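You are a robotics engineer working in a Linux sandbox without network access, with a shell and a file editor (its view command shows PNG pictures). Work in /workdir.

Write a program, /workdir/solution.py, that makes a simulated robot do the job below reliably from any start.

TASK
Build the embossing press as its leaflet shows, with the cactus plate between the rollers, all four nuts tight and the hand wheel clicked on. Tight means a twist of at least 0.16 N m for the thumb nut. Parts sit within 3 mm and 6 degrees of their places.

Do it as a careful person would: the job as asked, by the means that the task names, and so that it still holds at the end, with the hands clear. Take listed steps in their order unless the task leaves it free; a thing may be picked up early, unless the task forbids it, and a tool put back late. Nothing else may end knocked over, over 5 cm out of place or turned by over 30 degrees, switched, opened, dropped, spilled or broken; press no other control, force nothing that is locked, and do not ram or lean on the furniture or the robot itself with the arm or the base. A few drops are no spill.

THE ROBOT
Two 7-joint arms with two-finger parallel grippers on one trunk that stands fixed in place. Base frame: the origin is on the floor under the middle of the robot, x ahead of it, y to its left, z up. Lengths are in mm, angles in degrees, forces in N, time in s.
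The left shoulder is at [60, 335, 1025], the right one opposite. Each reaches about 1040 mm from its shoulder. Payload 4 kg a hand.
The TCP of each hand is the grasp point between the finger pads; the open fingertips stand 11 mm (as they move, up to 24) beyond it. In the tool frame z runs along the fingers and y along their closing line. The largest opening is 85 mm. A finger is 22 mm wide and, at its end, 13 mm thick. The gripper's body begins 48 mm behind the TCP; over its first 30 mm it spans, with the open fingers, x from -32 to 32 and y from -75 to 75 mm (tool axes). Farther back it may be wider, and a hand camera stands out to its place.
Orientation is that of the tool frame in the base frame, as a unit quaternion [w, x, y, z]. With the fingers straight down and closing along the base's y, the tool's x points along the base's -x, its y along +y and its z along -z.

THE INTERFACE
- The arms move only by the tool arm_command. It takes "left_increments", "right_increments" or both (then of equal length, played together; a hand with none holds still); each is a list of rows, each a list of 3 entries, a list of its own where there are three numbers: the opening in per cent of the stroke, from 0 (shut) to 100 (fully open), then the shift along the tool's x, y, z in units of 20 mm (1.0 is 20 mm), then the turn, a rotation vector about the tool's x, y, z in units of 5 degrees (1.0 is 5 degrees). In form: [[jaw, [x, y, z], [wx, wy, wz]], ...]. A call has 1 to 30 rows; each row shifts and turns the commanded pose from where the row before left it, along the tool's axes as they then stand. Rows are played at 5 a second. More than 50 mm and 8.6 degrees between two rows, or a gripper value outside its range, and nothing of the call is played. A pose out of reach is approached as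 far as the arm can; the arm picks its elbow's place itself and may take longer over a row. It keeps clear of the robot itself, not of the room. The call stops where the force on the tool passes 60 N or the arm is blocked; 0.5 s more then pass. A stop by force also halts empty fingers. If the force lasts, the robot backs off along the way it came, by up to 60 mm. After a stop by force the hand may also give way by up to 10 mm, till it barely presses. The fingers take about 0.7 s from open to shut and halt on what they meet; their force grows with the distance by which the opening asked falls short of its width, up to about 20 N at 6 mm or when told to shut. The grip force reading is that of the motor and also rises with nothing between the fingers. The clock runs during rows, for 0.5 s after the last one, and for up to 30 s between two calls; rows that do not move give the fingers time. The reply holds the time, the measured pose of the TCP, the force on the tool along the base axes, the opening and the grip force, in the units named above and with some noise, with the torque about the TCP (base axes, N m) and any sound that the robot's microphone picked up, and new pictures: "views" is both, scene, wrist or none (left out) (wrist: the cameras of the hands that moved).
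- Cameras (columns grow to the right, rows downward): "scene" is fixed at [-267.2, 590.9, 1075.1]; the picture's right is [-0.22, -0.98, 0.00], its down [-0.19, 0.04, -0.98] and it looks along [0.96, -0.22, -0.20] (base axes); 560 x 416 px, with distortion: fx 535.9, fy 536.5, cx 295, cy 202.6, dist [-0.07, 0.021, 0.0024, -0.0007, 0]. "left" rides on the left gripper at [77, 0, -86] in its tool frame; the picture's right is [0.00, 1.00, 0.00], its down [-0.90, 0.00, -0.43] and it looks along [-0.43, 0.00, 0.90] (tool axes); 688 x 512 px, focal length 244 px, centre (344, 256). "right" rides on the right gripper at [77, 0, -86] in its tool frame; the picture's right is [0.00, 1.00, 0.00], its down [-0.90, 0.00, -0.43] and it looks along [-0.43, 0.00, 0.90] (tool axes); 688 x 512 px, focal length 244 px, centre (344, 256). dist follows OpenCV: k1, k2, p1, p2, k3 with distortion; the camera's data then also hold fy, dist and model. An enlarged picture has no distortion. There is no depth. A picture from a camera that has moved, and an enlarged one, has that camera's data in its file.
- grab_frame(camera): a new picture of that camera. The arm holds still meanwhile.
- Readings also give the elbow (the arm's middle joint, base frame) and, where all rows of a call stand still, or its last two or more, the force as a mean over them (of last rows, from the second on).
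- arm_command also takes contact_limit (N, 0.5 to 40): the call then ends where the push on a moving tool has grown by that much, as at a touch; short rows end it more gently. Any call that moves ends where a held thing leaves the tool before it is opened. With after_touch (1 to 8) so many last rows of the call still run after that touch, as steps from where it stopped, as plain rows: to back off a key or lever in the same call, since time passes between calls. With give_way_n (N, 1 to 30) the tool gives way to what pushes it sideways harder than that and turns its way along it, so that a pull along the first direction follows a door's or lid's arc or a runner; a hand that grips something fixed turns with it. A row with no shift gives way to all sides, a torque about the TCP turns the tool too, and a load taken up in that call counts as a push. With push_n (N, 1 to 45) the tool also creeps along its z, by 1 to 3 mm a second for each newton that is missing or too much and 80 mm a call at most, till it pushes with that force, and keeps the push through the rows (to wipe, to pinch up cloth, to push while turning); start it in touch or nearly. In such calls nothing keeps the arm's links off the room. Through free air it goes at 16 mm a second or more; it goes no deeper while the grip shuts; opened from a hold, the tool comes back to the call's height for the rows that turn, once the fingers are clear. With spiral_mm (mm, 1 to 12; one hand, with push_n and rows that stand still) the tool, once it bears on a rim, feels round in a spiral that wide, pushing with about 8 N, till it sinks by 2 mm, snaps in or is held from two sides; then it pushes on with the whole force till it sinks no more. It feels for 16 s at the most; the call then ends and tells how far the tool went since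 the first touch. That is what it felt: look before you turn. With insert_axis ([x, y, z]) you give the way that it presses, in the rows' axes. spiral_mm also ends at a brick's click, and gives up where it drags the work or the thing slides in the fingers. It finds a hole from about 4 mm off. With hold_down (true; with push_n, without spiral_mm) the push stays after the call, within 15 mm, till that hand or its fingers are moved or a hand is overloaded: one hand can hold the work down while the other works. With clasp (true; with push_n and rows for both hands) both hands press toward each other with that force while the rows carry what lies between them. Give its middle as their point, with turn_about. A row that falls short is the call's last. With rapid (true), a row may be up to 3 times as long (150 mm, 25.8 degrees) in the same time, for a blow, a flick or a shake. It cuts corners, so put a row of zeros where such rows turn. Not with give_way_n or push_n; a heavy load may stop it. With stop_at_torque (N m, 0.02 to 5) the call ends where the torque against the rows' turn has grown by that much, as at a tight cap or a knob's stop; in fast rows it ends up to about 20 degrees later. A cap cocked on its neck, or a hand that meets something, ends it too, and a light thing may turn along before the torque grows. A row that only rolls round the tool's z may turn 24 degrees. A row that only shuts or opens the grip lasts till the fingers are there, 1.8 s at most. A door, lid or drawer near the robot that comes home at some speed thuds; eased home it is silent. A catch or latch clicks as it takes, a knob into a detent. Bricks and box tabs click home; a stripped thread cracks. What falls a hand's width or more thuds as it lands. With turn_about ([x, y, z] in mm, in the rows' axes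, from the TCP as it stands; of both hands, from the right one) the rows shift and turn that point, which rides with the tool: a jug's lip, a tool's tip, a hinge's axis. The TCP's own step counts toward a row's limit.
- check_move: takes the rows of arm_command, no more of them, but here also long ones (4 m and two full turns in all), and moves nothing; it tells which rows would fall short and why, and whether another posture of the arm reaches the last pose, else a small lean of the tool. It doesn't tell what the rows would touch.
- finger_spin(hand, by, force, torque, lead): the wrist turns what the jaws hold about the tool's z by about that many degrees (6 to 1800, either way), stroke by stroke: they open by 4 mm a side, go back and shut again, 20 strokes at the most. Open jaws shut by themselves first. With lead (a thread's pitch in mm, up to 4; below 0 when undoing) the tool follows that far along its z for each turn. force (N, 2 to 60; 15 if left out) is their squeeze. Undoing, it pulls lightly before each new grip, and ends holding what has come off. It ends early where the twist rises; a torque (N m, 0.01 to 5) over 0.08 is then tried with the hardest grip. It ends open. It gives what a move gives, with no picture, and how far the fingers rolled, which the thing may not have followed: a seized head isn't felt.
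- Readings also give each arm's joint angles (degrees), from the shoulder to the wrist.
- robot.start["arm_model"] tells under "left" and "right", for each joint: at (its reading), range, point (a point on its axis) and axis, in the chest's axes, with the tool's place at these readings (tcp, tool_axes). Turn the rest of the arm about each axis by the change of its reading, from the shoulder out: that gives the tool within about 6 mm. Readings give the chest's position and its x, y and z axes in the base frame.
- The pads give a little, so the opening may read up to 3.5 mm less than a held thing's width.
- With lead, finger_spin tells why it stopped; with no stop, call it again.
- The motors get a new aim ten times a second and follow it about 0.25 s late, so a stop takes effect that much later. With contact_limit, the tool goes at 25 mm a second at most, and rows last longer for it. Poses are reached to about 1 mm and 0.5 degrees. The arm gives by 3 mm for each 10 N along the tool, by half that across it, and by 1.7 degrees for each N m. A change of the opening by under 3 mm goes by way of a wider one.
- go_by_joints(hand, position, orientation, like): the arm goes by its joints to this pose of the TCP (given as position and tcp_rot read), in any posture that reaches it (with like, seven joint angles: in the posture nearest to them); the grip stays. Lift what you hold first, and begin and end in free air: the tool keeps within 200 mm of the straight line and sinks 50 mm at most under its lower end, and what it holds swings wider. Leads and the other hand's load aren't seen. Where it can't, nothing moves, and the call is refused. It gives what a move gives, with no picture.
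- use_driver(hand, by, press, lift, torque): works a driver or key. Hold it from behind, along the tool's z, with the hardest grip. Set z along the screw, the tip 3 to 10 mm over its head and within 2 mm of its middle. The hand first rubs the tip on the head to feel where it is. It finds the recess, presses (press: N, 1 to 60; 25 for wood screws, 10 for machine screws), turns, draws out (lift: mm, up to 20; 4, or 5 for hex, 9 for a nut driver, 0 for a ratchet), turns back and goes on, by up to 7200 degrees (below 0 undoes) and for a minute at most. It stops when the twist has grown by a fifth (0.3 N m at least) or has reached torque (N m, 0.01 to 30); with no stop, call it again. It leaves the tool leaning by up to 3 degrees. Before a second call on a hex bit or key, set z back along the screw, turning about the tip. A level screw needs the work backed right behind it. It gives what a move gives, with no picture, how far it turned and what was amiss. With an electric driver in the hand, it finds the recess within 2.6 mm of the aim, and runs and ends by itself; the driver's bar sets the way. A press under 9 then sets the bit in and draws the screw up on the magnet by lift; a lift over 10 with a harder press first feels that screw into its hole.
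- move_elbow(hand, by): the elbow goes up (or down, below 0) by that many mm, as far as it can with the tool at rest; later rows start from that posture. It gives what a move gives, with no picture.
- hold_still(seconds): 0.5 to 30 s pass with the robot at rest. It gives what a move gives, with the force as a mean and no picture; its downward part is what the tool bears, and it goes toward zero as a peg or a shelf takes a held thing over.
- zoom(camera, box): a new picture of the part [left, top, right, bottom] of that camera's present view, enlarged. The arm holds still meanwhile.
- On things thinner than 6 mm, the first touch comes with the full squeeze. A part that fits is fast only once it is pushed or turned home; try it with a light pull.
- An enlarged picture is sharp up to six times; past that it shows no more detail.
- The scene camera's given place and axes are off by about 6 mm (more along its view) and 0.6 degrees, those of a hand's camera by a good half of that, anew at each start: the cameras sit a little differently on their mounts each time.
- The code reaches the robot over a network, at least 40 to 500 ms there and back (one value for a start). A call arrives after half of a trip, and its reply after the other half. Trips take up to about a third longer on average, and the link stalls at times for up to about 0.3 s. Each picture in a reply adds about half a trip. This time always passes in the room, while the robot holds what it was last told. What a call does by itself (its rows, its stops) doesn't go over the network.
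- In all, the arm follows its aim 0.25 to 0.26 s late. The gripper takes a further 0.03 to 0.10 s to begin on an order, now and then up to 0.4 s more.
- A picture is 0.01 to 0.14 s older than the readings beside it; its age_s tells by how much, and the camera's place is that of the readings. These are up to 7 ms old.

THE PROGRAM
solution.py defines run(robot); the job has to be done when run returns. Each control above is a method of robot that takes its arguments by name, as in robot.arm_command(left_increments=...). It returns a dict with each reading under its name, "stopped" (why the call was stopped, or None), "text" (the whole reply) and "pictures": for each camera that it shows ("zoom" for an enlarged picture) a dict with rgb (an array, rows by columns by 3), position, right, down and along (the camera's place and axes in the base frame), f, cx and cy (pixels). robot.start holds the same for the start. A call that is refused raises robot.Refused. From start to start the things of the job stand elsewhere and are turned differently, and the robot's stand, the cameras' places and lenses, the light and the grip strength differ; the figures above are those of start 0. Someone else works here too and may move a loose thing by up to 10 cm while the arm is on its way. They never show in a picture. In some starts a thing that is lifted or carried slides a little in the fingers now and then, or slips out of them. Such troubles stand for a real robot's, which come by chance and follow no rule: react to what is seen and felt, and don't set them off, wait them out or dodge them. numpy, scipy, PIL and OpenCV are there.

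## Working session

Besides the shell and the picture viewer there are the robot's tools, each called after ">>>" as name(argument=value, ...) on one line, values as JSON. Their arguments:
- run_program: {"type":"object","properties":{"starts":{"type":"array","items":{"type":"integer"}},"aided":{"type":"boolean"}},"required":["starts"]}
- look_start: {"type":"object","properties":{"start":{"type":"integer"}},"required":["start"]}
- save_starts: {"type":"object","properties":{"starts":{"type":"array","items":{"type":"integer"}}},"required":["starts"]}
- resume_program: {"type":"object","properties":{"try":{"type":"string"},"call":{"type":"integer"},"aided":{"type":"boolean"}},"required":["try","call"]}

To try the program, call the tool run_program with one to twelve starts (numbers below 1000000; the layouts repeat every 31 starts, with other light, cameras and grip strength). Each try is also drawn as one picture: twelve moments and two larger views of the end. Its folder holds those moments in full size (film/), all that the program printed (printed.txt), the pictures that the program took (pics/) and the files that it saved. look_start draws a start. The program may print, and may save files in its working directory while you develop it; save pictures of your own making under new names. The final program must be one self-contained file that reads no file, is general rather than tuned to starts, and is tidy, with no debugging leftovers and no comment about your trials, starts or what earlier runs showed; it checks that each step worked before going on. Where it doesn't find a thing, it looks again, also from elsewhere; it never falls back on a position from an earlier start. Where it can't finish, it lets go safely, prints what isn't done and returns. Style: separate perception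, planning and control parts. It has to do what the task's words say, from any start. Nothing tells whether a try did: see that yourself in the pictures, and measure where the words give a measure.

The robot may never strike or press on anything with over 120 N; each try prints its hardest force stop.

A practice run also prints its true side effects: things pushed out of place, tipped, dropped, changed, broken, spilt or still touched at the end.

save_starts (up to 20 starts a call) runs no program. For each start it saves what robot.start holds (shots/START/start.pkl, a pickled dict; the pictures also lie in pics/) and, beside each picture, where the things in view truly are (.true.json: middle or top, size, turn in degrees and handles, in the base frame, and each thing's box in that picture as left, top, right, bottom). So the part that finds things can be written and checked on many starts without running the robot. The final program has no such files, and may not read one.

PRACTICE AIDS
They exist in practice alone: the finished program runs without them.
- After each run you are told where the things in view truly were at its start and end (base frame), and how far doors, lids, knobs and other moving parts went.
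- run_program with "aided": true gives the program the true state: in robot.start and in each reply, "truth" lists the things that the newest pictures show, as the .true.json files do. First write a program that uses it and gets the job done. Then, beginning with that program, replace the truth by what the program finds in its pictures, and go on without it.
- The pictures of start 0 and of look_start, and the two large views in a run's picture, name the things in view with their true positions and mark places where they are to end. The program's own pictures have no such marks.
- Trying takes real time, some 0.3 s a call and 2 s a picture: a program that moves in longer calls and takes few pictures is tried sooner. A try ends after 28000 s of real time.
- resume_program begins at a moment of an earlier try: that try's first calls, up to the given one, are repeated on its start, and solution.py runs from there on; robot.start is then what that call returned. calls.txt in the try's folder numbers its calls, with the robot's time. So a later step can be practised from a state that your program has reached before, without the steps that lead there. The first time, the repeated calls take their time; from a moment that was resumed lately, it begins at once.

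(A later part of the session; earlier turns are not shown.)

>>> run_program(starts=[232,234,235,236,237,238,239,240,241,242,243,244], aided=false)

```text
start 232: the program ran to its end; ended at 1646 s after 494 calls; force stops 0; side effects: none; picture: runs/035_start232/film.png
truly, at the start (base frame, mm): brass bearing block middle [544.0, 445.0, 756.0], turned -50.0 degrees; brass bearing block middle [733.0, 219.0, 756.0], turned -58.0 degrees; brass bearing block middle [664.0, 218.0, 756.0], turned 155.0 degrees; brass bearing block middle [683.0, 95.0, 756.0], turned -72.0 degrees; steel roller middle [344.0, 475.0, 761.0], turned -39.0 degrees; black roller middle [299.0, 524.0, 761.0], turned -39.0 degrees; cactus embossing plate middle [601.0, 459.0, 759.0], turned -45.0 degrees; feed table middle [442.0, 718.0, 757.0], turned -162.0 degrees; yellow cap bar middle [470.0, 303.0, 745.0], turned -70.0 degrees; feed table middle [476.0, 286.0, 753.0], turned -55.0 degrees; yellow cap bar middle [407.0, 575.0, 745.0], turned 146.0 degrees; thumb nut middle [515.0, 755.0, 747.0], turned 27.0 degrees; thumb nut middle [421.0, 648.0, 747.0], turned 49.0 degrees; thumb nut middle [403.0, 748.0, 747.0], turned 36.0 degrees; red hand wheel middle [820.0, 252.0, 771.0], turned -35.0 degrees; pegged tall cactus half middle [292.0, 670.0, 806.0], turned 45.0 degrees
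truly, at the end (base frame, mm): brass bearing block middle [491.0, 350.0, 766.0], turned 135.0 degrees; brass bearing block middle [548.0, 407.0, 799.0], turned -45.0 degrees; brass bearing block middle [548.0, 407.0, 766.0], turned 135.0 degrees; brass bearing block middle [491.0, 350.0, 799.0], turned 135.0 degrees; steel roller middle [513.0, 372.0, 777.0], turned -45.0 degrees; black roller middle [519.0, 378.0, 809.0], turned -45.0 degrees; cactus embossing plate middle [520.0, 378.0, 793.0], turned -45.0 degrees; feed table middle [479.0, 419.0, 787.0], turned 135.0 degrees; yellow cap bar middle [491.0, 351.0, 820.0], turned -45.0 degrees; feed table middle [561.0, 337.0, 787.0], turned -45.0 degrees; yellow cap bar middle [547.0, 407.0, 820.0], turned 135.0 degrees; thumb nut middle [512.0, 329.0, 832.0], turned -138.0 degrees; thumb nut middle [528.0, 427.0, 832.0], turned -7.0 degrees; thumb nut middle [569.0, 386.0, 832.0], turned -37.0 degrees; thumb nut middle [471.0, 370.0, 832.0], turned -68.0 degrees; red hand wheel middle [473.0, 332.0, 777.0], turned -45.0 degrees
truly, parts that move: door turns from 0 (shut) to 100 (open) degrees: 0 at the start, 0 to 0 on the way, 0 at the end
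hand wheel: the left arm was stopped on its way
The press is built.

start 234: the program ran to its end; ended at 1994 s after 622 calls; force stops 0; side effects: none; picture: runs/035_start234/film.png
truly, at the start (base frame, mm): brass bearing block middle [630.0, -358.0, 756.0], turned -121.0 degrees; brass bearing block middle [677.0, -403.0, 756.0], turned -6.0 degrees; brass bearing block middle [580.0, -425.0, 756.0], turned -133.0 degrees; brass bearing block middle [633.0, -263.0, 756.0], turned -162.0 degrees; steel roller middle [625.0, 85.0, 761.0], turned -102.0 degrees; black roller middle [648.0, 147.0, 761.0], turned -102.0 degrees; cactus embossing plate middle [750.0, -100.0, 759.0], turned -90.0 degrees; feed table middle [916.0, 199.0, 743.0], turned -131.0 degrees; yellow cap bar middle [693.0, -259.0, 745.0], turned -115.0 degrees; feed table middle [564.0, -185.0, 750.0], turned 35.0 degrees; yellow cap bar middle [756.0, 301.0, 745.0], turned -119.0 degrees; thumb nut middle [740.0, 211.0, 747.0], turned 1.0 degrees; thumb nut middle [758.0, 137.0, 747.0], turned -19.0 degrees; thumb nut middle [790.0, 203.0, 747.0], turned -30.0 degrees; thumb nut middle [829.0, 149.0, 747.0], turned 34.0 degrees; red hand wheel middle [765.0, -393.0, 771.0], turned -76.0 degrees
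truly, at the end (base frame, mm): brass bearing block middle [595.0, -100.0, 766.0], turned -90.0 degrees; brass bearing block middle [675.0, -100.0, 799.0], turned 90.0 degrees; brass bearing block middle [675.0, -100.0, 766.0], turned -90.0 degrees; brass bearing block middle [595.0, -100.0, 799.0], turned -90.0 degrees; steel roller middle [626.0, -100.0, 777.0], turned -90.0 degrees; black roller middle [636.0, -100.0, 809.0], turned -90.0 degrees; cactus embossing plate middle [635.0, -100.0, 793.0], turned -90.0 degrees; feed table middle [635.0, -158.0, 787.0], turned -90.0 degrees; yellow cap bar middle [674.0, -100.0, 820.0], turned -90.0 degrees; feed table middle [635.0, -42.0, 787.0], turned 90.0 degrees; yellow cap bar middle [596.0, -100.0, 820.0], turned -90.0 degrees; thumb nut middle [675.0, -71.0, 832.0], turned -109.0 degrees; thumb nut middle [675.0, -129.0, 832.0], turned -4.0 degrees; thumb nut middle [595.0, -71.0, 832.0], turned 69.0 degrees; thumb nut middle [595.0, -129.0, 832.0], turned -28.0 degrees; red hand wheel middle [569.0, -100.0, 777.0], turned -90.0 degrees
upper back block: the bearing block is no longer where it was
upper front block: the bearing block didn't come up
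The press is built.

start 235: the program ran to its end; ended at 1957 s after 547 calls; force stops 0; side effects: none; picture: runs/035_start235/film.png
truly, at the start (base frame, mm): brass bearing block middle [741.0, 130.0, 756.0], turned -102.0 degrees; brass bearing block middle [597.0, 251.0, 756.0], turned 29.0 degrees; brass bearing block middle [555.0, 294.0, 756.0], turned -80.0 degrees; brass bearing block middle [698.0, 243.0, 756.0], turned 33.0 degrees; steel roller middle [457.0, 514.0, 761.0], turned -39.0 degrees; black roller middle [412.0, 563.0, 761.0], turned -39.0 degrees; cactus embossing plate middle [672.0, 459.0, 759.0], turned -45.0 degrees; feed table middle [478.0, 371.0, 749.0], turned -76.0 degrees; yellow cap bar middle [726.0, 190.0, 745.0], turned -142.0 degrees; feed table middle [781.0, 350.0, 759.0], turned -45.0 degrees; yellow cap bar middle [351.0, 589.0, 745.0], turned 45.0 degrees; thumb nut middle [495.0, 612.0, 747.0], turned 54.0 degrees; thumb nut middle [451.0, 692.0, 747.0], turned 119.0 degrees; thumb nut middle [612.0, 770.0, 747.0], turned -124.0 degrees; thumb nut middle [525.0, 722.0, 747.0], turned -63.0 degrees; red hand wheel middle [855.0, 203.0, 771.0], turned -80.0 degrees
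truly, at the end (base frame, mm): brass bearing block middle [563.0, 350.0, 799.0], turned -45.0 degrees; brass bearing block middle [562.0, 350.0, 766.0], turned -45.0 degrees; brass bearing block middle [619.0, 406.0, 766.0], turned -45.0 degrees; brass bearing block middle [619.0, 406.0, 799.0], turned -45.0 degrees; steel roller middle [585.0, 372.0, 777.0], turned -45.0 degrees; black roller middle [591.0, 378.0, 809.0], turned -45.0 degrees; cactus embossing plate middle [590.0, 378.0, 793.0], turned -45.0 degrees; feed table middle [631.0, 337.0, 787.0], turned 135.0 degrees; yellow cap bar middle [619.0, 405.0, 820.0], turned 135.0 degrees; feed table middle [550.0, 420.0, 787.0], turned -44.0 degrees; yellow cap bar middle [562.0, 351.0, 820.0], turned -46.0 degrees; thumb nut middle [598.0, 427.0, 832.0], turned 13.0 degrees; thumb nut middle [639.0, 386.0, 832.0], turned 41.0 degrees; thumb nut middle [583.0, 329.0, 832.0], turned 33.0 degrees; thumb nut middle [542.0, 370.0, 832.0], turned -135.0 degrees; red hand wheel middle [544.0, 331.0, 777.0], turned -45.0 degrees
lower front block: the left arm was stopped on its way
lower front block: the left arm was stopped on its way
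back cap bar: the left arm was stopped on its way
The press is built.

start 236: the program ran to its end; ended at 1654 s after 530 calls; force stops 0; side effects: none; picture: runs/035_start236/film.png
truly, at the start (base frame, mm): brass bearing block middle [656.0, 232.0, 756.0], turned 57.0 degrees; brass bearing block middle [401.0, 379.0, 756.0], turned 178.0 degrees; brass bearing block middle [579.0, 211.0, 756.0], turned -104.0 degrees; brass bearing block middle [713.0, 182.0, 756.0], turned 26.0 degrees; steel roller middle [325.0, 498.0, 761.0], turned -57.0 degrees; black roller middle [297.0, 558.0, 761.0], turned -57.0 degrees; cactus embossing plate middle [563.0, 486.0, 759.0], turned -44.0 degrees; feed table middle [411.0, 596.0, 758.0], turned -44.0 degrees; yellow cap bar middle [846.0, 349.0, 745.0], turned -87.0 degrees; feed table middle [482.0, 289.0, 743.0], turned 141.0 degrees; yellow cap bar middle [345.0, 628.0, 745.0], turned 132.0 degrees; thumb nut middle [342.0, 766.0, 747.0], turned 48.0 degrees; thumb nut middle [380.0, 688.0, 747.0], turned 63.0 degrees; thumb nut middle [477.0, 794.0, 747.0], turned 66.0 degrees; thumb nut middle [454.0, 731.0, 747.0], turned 6.0 degrees; red hand wheel middle [763.0, 293.0, 771.0], turned -24.0 degrees
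truly, at the end (base frame, mm): brass bearing block middle [513.0, 442.0, 799.0], turned -45.0 degrees; brass bearing block middle [456.0, 385.0, 766.0], turned -45.0 degrees; brass bearing block middle [513.0, 442.0, 766.0], turned 135.0 degrees; brass bearing block middle [456.0, 385.0, 799.0], turned 135.0 degrees; steel roller middle [478.0, 407.0, 777.0], turned -46.0 degrees; black roller middle [485.0, 414.0, 809.0], turned -45.0 degrees; cactus embossing plate middle [484.0, 414.0, 793.0], turned -46.0 degrees; feed table middle [525.0, 373.0, 787.0], turned -45.0 degrees; yellow cap bar middle [457.0, 385.0, 820.0], turned 135.0 degrees; feed table middle [444.0, 454.0, 787.0], turned -45.0 degrees; yellow cap bar middle [512.0, 442.0, 820.0], turned 136.0 degrees; thumb nut middle [533.0, 421.0, 832.0], turned -24.0 degrees; thumb nut middle [492.0, 462.0, 832.0], turned 13.0 degrees; thumb nut middle [477.0, 365.0, 832.0], turned -95.0 degrees; thumb nut middle [436.0, 406.0, 832.0], turned -124.0 degrees; red hand wheel middle [437.0, 367.0, 777.0], turned -46.0 degrees
The press is built.

start 237: the program ran to its end; ended at 2009 s after 629 calls; force stops 0; side effects: none; picture: runs/035_start237/film.png
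truly, at the start (base frame, mm): brass bearing block middle [527.0, -171.0, 756.0], turned -114.0 degrees; brass bearing block middle [703.0, -419.0, 756.0], turned -8.0 degrees; brass bearing block middle [765.0, -449.0, 756.0], turned 97.0 degrees; brass bearing block middle [535.0, -53.0, 756.0], turned 135.0 degrees; steel roller middle [649.0, 107.0, 761.0], turned -73.0 degrees; black roller middle [638.0, 173.0, 761.0], turned -73.0 degrees; cactus embossing plate middle [753.0, -92.0, 759.0], turned -89.0 degrees; feed table middle [821.0, 167.0, 757.0], turned -21.0 degrees; yellow cap bar middle [578.0, -292.0, 745.0], turned 63.0 degrees; feed table middle [663.0, -325.0, 743.0], turned 179.0 degrees; yellow cap bar middle [932.0, 218.0, 745.0], turned 112.0 degrees; thumb nut middle [768.0, 229.0, 747.0], turned -5.0 degrees; thumb nut middle [759.0, 160.0, 747.0], turned -13.0 degrees; thumb nut middle [827.0, 219.0, 747.0], turned 15.0 degrees; red hand wheel middle [615.0, -406.0, 771.0], turned -91.0 degrees; picket fence middle [558.0, 535.0, 780.0], turned -90.0 degrees
truly, at the end (base frame, mm): brass bearing block middle [675.0, -100.0, 766.0], turned -90.0 degrees; brass bearing block middle [675.0, -100.0, 799.0], turned -90.0 degrees; brass bearing block middle [595.0, -100.0, 799.0], turned 90.0 degrees; brass bearing block middle [595.0, -100.0, 766.0], turned -90.0 degrees; steel roller middle [626.0, -100.0, 777.0], turned -90.0 degrees; black roller middle [636.0, -100.0, 809.0], turned -90.0 degrees; cactus embossing plate middle [634.0, -100.0, 793.0], turned -90.0 degrees; feed table middle [635.0, -42.0, 787.0], turned 90.0 degrees; yellow cap bar middle [675.0, -99.0, 820.0], turned 90.0 degrees; feed table middle [635.0, -158.0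, 787.0], turned -90.0 degrees; yellow cap bar middle [595.0, -100.0, 820.0], turned -90.0 degrees; thumb nut middle [595.0, -71.0, 832.0], turned -134.0 degrees; thumb nut middle [675.0, -71.0, 832.0], turned 33.0 degrees; thumb nut middle [595.0, -129.0, 832.0], turned -40.0 degrees; thumb nut middle [675.0, -129.0, 832.0], turned 3.0 degrees; red hand wheel middle [568.0, -100.0, 777.0], turned -90.0 degrees
upper front block: the bearing block is no longer where it was
The press is built.

start 238: the program ran to its end; ended at 1966 s after 551 calls; force stops 0; side effects: none; picture: runs/035_start238/film.png
truly, at the start (base frame, mm): brass bearing block middle [923.0, 384.0, 756.0], turned 88.0 degrees; brass bearing block middle [618.0, 281.0, 756.0], turned 49.0 degrees; brass bearing block middle [941.0, 321.0, 756.0], turned -161.0 degrees; brass bearing block middle [698.0, 209.0, 756.0], turned 155.0 degrees; steel roller middle [419.0, 544.0, 761.0], turned -62.0 degrees; black roller middle [396.0, 607.0, 761.0], turned -62.0 degrees; cactus embossing plate middle [637.0, 495.0, 759.0], turned -45.0 degrees; feed table middle [462.0, 791.0, 757.0], turned 31.0 degrees; yellow cap bar middle [567.0, 270.0, 745.0], turned -45.0 degrees; feed table middle [694.0, 353.0, 743.0], turned 44.0 degrees; yellow cap bar middle [559.0, 798.0, 745.0], turned -154.0 degrees; thumb nut middle [400.0, 741.0, 747.0], turned 39.0 degrees; thumb nut middle [446.0, 691.0, 747.0], turned 73.0 degrees; thumb nut middle [497.0, 724.0, 747.0], turned 48.0 degrees; red hand wheel middle [789.0, 270.0, 771.0], turned -53.0 degrees; roller cradle middle [412.0, 577.0, 747.0], turned -62.0 degrees
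truly, at the end (base frame, mm): brass bearing block middle [527.0, 385.0, 799.0], turned -45.0 degrees; brass bearing block middle [584.0, 442.0, 766.0], turned -45.0 degrees; brass bearing block middle [584.0, 442.0, 799.0], turned 135.0 degrees; brass bearing block middle [527.0, 385.0, 766.0], turned 135.0 degrees; steel roller middle [549.0, 407.0, 777.0], turned -45.0 degrees; black roller middle [555.0, 413.0, 809.0], turned -45.0 degrees; cactus embossing plate middle [556.0, 414.0, 793.0], turned -45.0 degrees; feed table middle [596.0, 373.0, 787.0], turned -45.0 degrees; yellow cap bar middle [584.0, 443.0, 820.0], turned -45.0 degrees; feed table middle [514.0, 454.0, 787.0], turned 135.0 degrees; yellow cap bar middle [527.0, 386.0, 820.0], turned 135.0 degrees; thumb nut middle [604.0, 421.0, 832.0], turned -10.0 degrees; thumb nut middle [563.0, 462.0, 832.0], turned 32.0 degrees; thumb nut middle [547.0, 365.0, 832.0], turned -48.0 degrees; thumb nut middle [506.0, 406.0, 832.0], turned -75.0 degrees; red hand wheel middle [508.0, 367.0, 777.0], turned -45.0 degrees
truly, parts that move: door turns from 0 (shut) to 100 (open) degrees: 0 at the start, 0 to 0 on the way, 0 at the end
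The press is built.

start 239: the program ran to its end; ended at 1940 s after 520 calls; force stops 0; side effects: none; picture: runs/035_start239/film.png
truly, at the start (base frame, mm): brass bearing block middle [688.0, 244.0, 756.0], turned -95.0 degrees; brass bearing block middle [530.0, 241.0, 756.0], turned 54.0 degrees; brass bearing block middle [598.0, 179.0, 756.0], turned -3.0 degrees; brass bearing block middle [670.0, 180.0, 756.0], turned 14.0 degrees; steel roller middle [387.0, 493.0, 761.0], turned -35.0 degrees; black roller middle [338.0, 539.0, 761.0], turned -35.0 degrees; cactus embossing plate middle [610.0, 425.0, 759.0], turned 129.0 degrees; feed table middle [453.0, 422.0, 748.0], turned 45.0 degrees; yellow cap bar middle [719.0, 101.0, 745.0], turned -130.0 degrees; feed table middle [805.0, 162.0, 743.0], turned -56.0 degrees; yellow cap bar middle [423.0, 581.0, 745.0], turned -45.0 degrees; thumb nut middle [378.0, 674.0, 747.0], turned 42.0 degrees; thumb nut middle [455.0, 626.0, 747.0], turned -12.0 degrees; thumb nut middle [498.0, 722.0, 747.0], turned 31.0 degrees; thumb nut middle [539.0, 690.0, 747.0], turned 60.0 degrees; red hand wheel middle [844.0, 251.0, 771.0], turned -55.0 degrees
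truly, at the end (base frame, mm): brass bearing block middle [527.0, 314.0, 799.0], turned -45.0 degrees; brass bearing block middle [584.0, 371.0, 766.0], turned -45.0 degrees; brass bearing block middle [527.0, 315.0, 766.0], turned -45.0 degrees; brass bearing block middle [584.0, 371.0, 799.0], turned -45.0 degrees; steel roller middle [549.0, 337.0, 777.0], turned -45.0 degrees; black roller middle [556.0, 343.0, 809.0], turned -45.0 degrees; cactus embossing plate middle [556.0, 344.0, 793.0], turned -45.0 degrees; feed table middle [596.0, 302.0, 787.0], turned -45.0 degrees; yellow cap bar middle [527.0, 314.0, 820.0], turned 135.0 degrees; feed table middle [514.0, 384.0, 787.0], turned -45.0 degrees; yellow cap bar middle [583.0, 371.0, 820.0], turned -45.0 degrees; thumb nut middle [547.0, 294.0, 832.0], turned -8.0 degrees; thumb nut middle [563.0, 392.0, 832.0], turned -80.0 degrees; thumb nut middle [604.0, 351.0, 832.0], turned -46.0 degrees; thumb nut middle [506.0, 335.0, 832.0], turned -77.0 degrees; red hand wheel middle [508.0, 296.0, 777.0], turned -45.0 degrees
thumb nut 1: the thumb nut is no longer where it was
The press is built.

start 240: the program ran to its end; ended at 1730 s after 536 calls; force stops 0; side effects: none; picture: runs/035_start240/film.png
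truly, at the start (base frame, mm): brass bearing block middle [531.0, 308.0, 756.0], turned -156.0 degrees; brass bearing block middle [814.0, 217.0, 756.0], turned 149.0 degrees; brass bearing block middle [877.0, 210.0, 756.0], turned 39.0 degrees; brass bearing block middle [725.0, 128.0, 756.0], turned 175.0 degrees; steel roller middle [428.0, 483.0, 761.0], turned -50.0 degrees; black roller middle [393.0, 540.0, 761.0], turned -50.0 degrees; cactus embossing plate middle [599.0, 480.0, 759.0], turned -46.0 degrees; feed table middle [486.0, 376.0, 750.0], turned -171.0 degrees; yellow cap bar middle [673.0, 226.0, 745.0], turned -45.0 degrees; feed table middle [701.0, 256.0, 749.0], turned -127.0 degrees; yellow cap bar middle [555.0, 802.0, 745.0], turned 50.0 degrees; thumb nut middle [576.0, 752.0, 747.0], turned 40.0 degrees; thumb nut middle [587.0, 635.0, 747.0], turned -87.0 degrees; thumb nut middle [618.0, 779.0, 747.0], turned 28.0 degrees; thumb nut middle [665.0, 713.0, 747.0], turned 36.0 degrees; red hand wheel middle [792.0, 313.0, 771.0], turned -35.0 degrees
truly, at the end (base frame, mm): brass bearing block middle [619.0, 407.0, 766.0], turned 135.0 degrees; brass bearing block middle [619.0, 407.0, 799.0], turned 135.0 degrees; brass bearing block middle [562.0, 350.0, 799.0], turned -45.0 degrees; brass bearing block middle [563.0, 350.0, 766.0], turned 135.0 degrees; steel roller middle [585.0, 372.0, 777.0], turned -45.0 degrees; black roller middle [591.0, 379.0, 809.0], turned -45.0 degrees; cactus embossing plate middle [591.0, 378.0, 793.0], turned -45.0 degrees; feed table middle [632.0, 338.0, 787.0], turned -45.0 degrees; yellow cap bar middle [619.0, 407.0, 820.0], turned -45.0 degrees; feed table middle [549.0, 419.0, 787.0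], turned 135.0 degrees; yellow cap bar middle [563.0, 350.0, 820.0], turned -45.0 degrees; thumb nut middle [639.0, 386.0, 832.0], turned 31.0 degrees; thumb nut middle [598.0, 427.0, 832.0], turned -51.0 degrees; thumb nut middle [542.0, 370.0, 832.0], turned 155.0 degrees; thumb nut middle [583.0, 329.0, 832.0], turned 164.0 degrees; red hand wheel middle [544.0, 331.0, 777.0], turned -45.0 degrees
back cap bar: the cap bar didn't come up
The press is built.

start 241: the program ran to its end; ended at 1748 s after 548 calls; force stops 0; side effects: none; picture: runs/035_start241/film.png
truly, at the start (base frame, mm): brass bearing block middle [614.0, 296.0, 756.0], turned -40.0 degrees; brass bearing block middle [813.0, 395.0, 756.0], turned 57.0 degrees; brass bearing block middle [395.0, 377.0, 756.0], turned 74.0 degrees; brass bearing block middle [569.0, 253.0, 756.0], turned -83.0 degrees; steel roller middle [299.0, 556.0, 761.0], turned -48.0 degrees; black roller middle [262.0, 611.0, 761.0], turned -48.0 degrees; cactus embossing plate middle [563.0, 475.0, 759.0], turned -45.0 degrees; feed table middle [399.0, 836.0, 751.0], turned -144.0 degrees; yellow cap bar middle [699.0, 143.0, 745.0], turned -136.0 degrees; feed table middle [735.0, 201.0, 749.0], turned 101.0 degrees; yellow cap bar middle [446.0, 855.0, 745.0], turned 22.0 degrees; thumb nut middle [354.0, 716.0, 747.0], turned 63.0 degrees; thumb nut middle [346.0, 645.0, 747.0], turned 56.0 degrees; thumb nut middle [486.0, 810.0, 747.0], turned 30.0 degrees; thumb nut middle [456.0, 738.0, 747.0], turned 50.0 degrees; red hand wheel middle [779.0, 336.0, 771.0], turned -48.0 degrees
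truly, at the end (base frame, mm): brass bearing block middle [513.0, 442.0, 799.0], turned -45.0 degrees; brass bearing block middle [456.0, 386.0, 799.0], turned 135.0 degrees; brass bearing block middle [513.0, 442.0, 766.0], turned -45.0 degrees; brass bearing block middle [457.0, 385.0, 766.0], turned -45.0 degrees; steel roller middle [478.0, 407.0, 777.0], turned -45.0 degrees; black roller middle [484.0, 414.0, 809.0], turned -45.0 degrees; cactus embossing plate middle [484.0, 414.0, 793.0], turned -45.0 degrees; feed table middle [525.0, 373.0, 787.0], turned 135.0 degrees; yellow cap bar middle [513.0, 441.0, 820.0], turned 135.0 degrees; feed table middle [444.0, 455.0, 787.0], turned 135.0 degrees; yellow cap bar middle [456.0, 385.0, 820.0], turned 134.0 degrees; thumb nut middle [533.0, 421.0, 832.0], turned 12.0 degrees; thumb nut middle [492.0, 462.0, 832.0], turned 3.0 degrees; thumb nut middle [477.0, 365.0, 832.0], turned -158.0 degrees; thumb nut middle [436.0, 406.0, 832.0], turned -76.0 degrees; red hand wheel middle [437.0, 367.0, 777.0], turned -45.0 degrees
The press is built.

start 242: the program ran to its end; ended at 1790 s after 481 calls; force stops 0; side effects: none; picture: runs/035_start242/film.png
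truly, at the start (base frame, mm): brass bearing block middle [394.0, 374.0, 756.0], turned 156.0 degrees; brass bearing block middle [664.0, 211.0, 756.0], turned -135.0 degrees; brass bearing block middle [764.0, 219.0, 756.0], turned 139.0 degrees; brass bearing block middle [612.0, 368.0, 756.0], turned 165.0 degrees; steel roller middle [291.0, 529.0, 761.0], turned -68.0 degrees; black roller middle [275.0, 594.0, 761.0], turned -68.0 degrees; cactus embossing plate middle [540.0, 513.0, 759.0], turned -46.0 degrees; feed table middle [350.0, 759.0, 757.0], turned -34.0 degrees; yellow cap bar middle [642.0, 159.0, 745.0], turned -44.0 degrees; feed table middle [483.0, 305.0, 749.0], turned -31.0 degrees; yellow cap bar middle [479.0, 838.0, 745.0], turned -165.0 degrees; thumb nut middle [337.0, 758.0, 747.0], turned 67.0 degrees; thumb nut middle [353.0, 655.0, 747.0], turned 36.0 degrees; thumb nut middle [399.0, 807.0, 747.0], turned 68.0 degrees; thumb nut middle [433.0, 774.0, 747.0], turned 35.0 degrees; red hand wheel middle [811.0, 369.0, 771.0], turned -66.0 degrees
truly, at the end (base frame, mm): brass bearing block middle [456.0, 385.0, 766.0], turned -46.0 degrees; brass bearing block middle [513.0, 442.0, 799.0], turned 135.0 degrees; brass bearing block middle [456.0, 386.0, 799.0], turned -45.0 degrees; brass bearing block middle [513.0, 442.0, 766.0], turned 135.0 degrees; steel roller middle [478.0, 408.0, 777.0], turned -46.0 degrees; black roller middle [485.0, 414.0, 809.0], turned -45.0 degrees; cactus embossing plate middle [485.0, 414.0, 793.0], turned -45.0 degrees; feed table middle [444.0, 455.0, 787.0], turned 135.0 degrees; yellow cap bar middle [512.0, 441.0, 820.0], turned -45.0 degrees; feed table middle [526.0, 372.0, 787.0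], turned -46.0 degrees; yellow cap bar middle [457.0, 385.0, 820.0], turned -45.0 degrees; thumb nut middle [477.0, 365.0, 832.0], turned -16.0 degrees; thumb nut middle [492.0, 462.0, 832.0], turned -17.0 degrees; thumb nut middle [533.0, 421.0, 832.0], turned 59.0 degrees; thumb nut middle [436.0, 406.0, 832.0], turned -72.0 degrees; red hand wheel middle [437.0, 367.0, 777.0], turned -46.0 degrees
The press is built.

start 243: the program ran to its end; ended at 2359 s after 720 calls; force stops 0; side effects: none; picture: runs/035_start243/film.png
truly, at the start (base frame, mm): brass bearing block middle [629.0, -380.0, 756.0], turned -137.0 degrees; brass bearing block middle [536.0, -40.0, 756.0], turned 161.0 degrees; brass bearing block middle [558.0, -413.0, 756.0], turned 84.0 degrees; brass bearing block middle [680.0, -407.0, 756.0], turned 32.0 degrees; steel roller middle [605.0, 74.0, 761.0], turned -104.0 degrees; black roller middle [631.0, 136.0, 761.0], turned -104.0 degrees; cactus embossing plate middle [750.0, -150.0, 759.0], turned -90.0 degrees; feed table middle [757.0, 136.0, 752.0], turned 172.0 degrees; yellow cap bar middle [698.0, -240.0, 745.0], turned -97.0 degrees; feed table middle [771.0, -484.0, 743.0], turned -13.0 degrees; yellow cap bar middle [918.0, 127.0, 745.0], turned -148.0 degrees; thumb nut middle [753.0, 206.0, 747.0], turned -31.0 degrees; thumb nut middle [724.0, 120.0, 747.0], turned -16.0 degrees; thumb nut middle [810.0, 165.0, 747.0], turned 147.0 degrees; thumb nut middle [846.0, 84.0, 747.0], turned 29.0 degrees; red hand wheel middle [749.0, -396.0, 771.0], turned -84.0 degrees
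truly, at the end (base frame, mm): brass bearing block middle [595.0, -150.0, 766.0], turned -90.0 degrees; brass bearing block middle [675.0, -150.0, 799.0], turned -90.0 degrees; brass bearing block middle [675.0, -150.0, 766.0], turned -90.0 degrees; brass bearing block middle [595.0, -150.0, 799.0], turned 90.0 degrees; steel roller middle [626.0, -150.0, 777.0], turned -90.0 degrees; black roller middle [636.0, -151.0, 809.0], turned -90.0 degrees; cactus embossing plate middle [636.0, -150.0, 793.0], turned -90.0 degrees; feed table middle [635.0, -208.0, 787.0], turned 90.0 degrees; yellow cap bar middle [675.0, -150.0, 820.0], turned 90.0 degrees; feed table middle [635.0, -92.0, 787.0], turned 90.0 degrees; yellow cap bar middle [596.0, -150.0, 820.0], turned -90.0 degrees; thumb nut middle [675.0, -179.0, 832.0], turned -110.0 degrees; thumb nut middle [675.0, -121.0, 832.0], turned -75.0 degrees; thumb nut middle [595.0, -179.0, 832.0], turned 11.0 degrees; thumb nut middle [595.0, -121.0, 832.0], turned -101.0 degrees; red hand wheel middle [569.0, -150.0, 777.0], turned -90.0 degrees
left feed table: the feed table didn't come up
black roller: the right arm was stopped on its way
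hand wheel: the hand wheel has left the hand
The press is built.

start 244: the program ran to its end; ended at 2782 s after 835 calls; force stops 0; side effects: none; picture: runs/035_start244/film.png
truly, at the start (base frame, mm): brass bearing block middle [427.0, 337.0, 756.0], turned 135.0 degrees; brass bearing block middle [628.0, 263.0, 756.0], turned -131.0 degrees; brass bearing block middle [562.0, 255.0, 756.0], turned 93.0 degrees; brass bearing block middle [665.0, 226.0, 756.0], turned 130.0 degrees; steel roller middle [351.0, 467.0, 761.0], turned -73.0 degrees; black roller middle [341.0, 533.0, 761.0], turned -73.0 degrees; cactus embossing plate middle [599.0, 442.0, 759.0], turned -47.0 degrees; feed table middle [499.0, 781.0, 743.0], turned -53.0 degrees; yellow cap bar middle [839.0, 334.0, 745.0], turned 19.0 degrees; feed table middle [730.0, 129.0, 743.0], turned 77.0 degrees; yellow cap bar middle [385.0, 633.0, 745.0], turned -48.0 degrees; thumb nut middle [357.0, 704.0, 747.0], turned 45.0 degrees; thumb nut middle [424.0, 662.0, 747.0], turned -52.0 degrees; thumb nut middle [404.0, 740.0, 747.0], turned 33.0 degrees; thumb nut middle [466.0, 720.0, 747.0], turned 66.0 degrees; red hand wheel middle [783.0, 247.0, 771.0], turned -66.0 degrees
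truly, at the end (base frame, mm): brass bearing block middle [492.0, 349.0, 799.0], turned 135.0 degrees; brass bearing block middle [549.0, 406.0, 799.0], turned 135.0 degrees; brass bearing block middle [548.0, 407.0, 766.0], turned 135.0 degrees; brass bearing block middle [491.0, 350.0, 766.0], turned 135.0 degrees; steel roller middle [514.0, 372.0, 777.0], turned 135.0 degrees; black roller middle [521.0, 378.0, 809.0], turned -45.0 degrees; cactus embossing plate middle [519.0, 380.0, 793.0], turned -45.0 degrees; feed table middle [561.0, 337.0, 787.0], turned 135.0 degrees; yellow cap bar middle [491.0, 350.0, 820.0], turned -45.0 degrees; feed table middle [479.0, 420.0, 787.0], turned 134.0 degrees; yellow cap bar middle [549.0, 407.0, 820.0], turned -45.0 degrees; thumb nut middle [512.0, 329.0, 832.0], turned 30.0 degrees; thumb nut middle [528.0, 427.0, 832.0], turned 168.0 degrees; thumb nut middle [471.0, 370.0, 832.0], turned -45.0 degrees; thumb nut middle [569.0, 386.0, 832.0], turned -63.0 degrees; red hand wheel middle [473.0, 332.0, 777.0], turned -45.0 degrees
lower back block: the fingers met something on their way to the bearing block
lower front block: the bearing block has left the hand
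lower front block: the bearing block can't be taken hold of
lower front block: the bearing block didn't come up
steel roller: the left arm was stopped on its way
thumb nut 1: the left arm was stopped on its way
thumb nut 4: the left arm was stopped on its way
The press is built.
```

View /workdir/runs/035_start244/film.png

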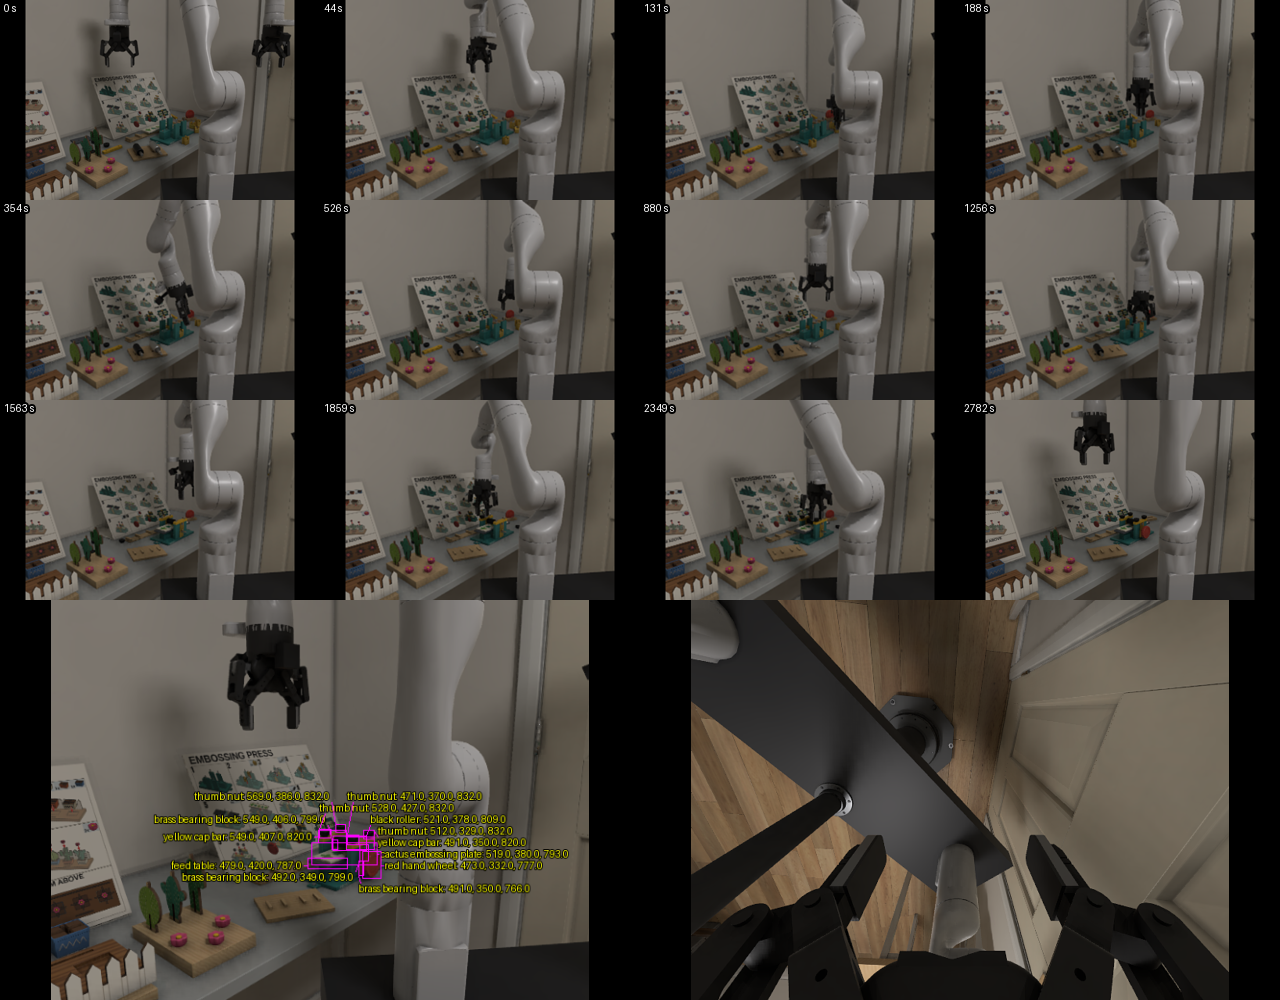

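```bash
cd /workdir; cmp solution.py runs/035_start244/solution.py && echo "solution.py is the file that ran"; grep -nE "note\(|show\(|truth|pickle|[^_]open\(" solution.py; grep -lE "stopped on its way|didn't come up|left the hand" runs/035_*/printed.txt; grep -c "The press is built" runs/035_*/printed.txt | grep -c ":1"
```

```text
solution.py is the file that ran
runs/035_start232/printed.txt
runs/035_start234/printed.txt
runs/035_start235/printed.txt
runs/035_start240/printed.txt
runs/035_start243/printed.txt
runs/035_start244/printed.txt
12
```

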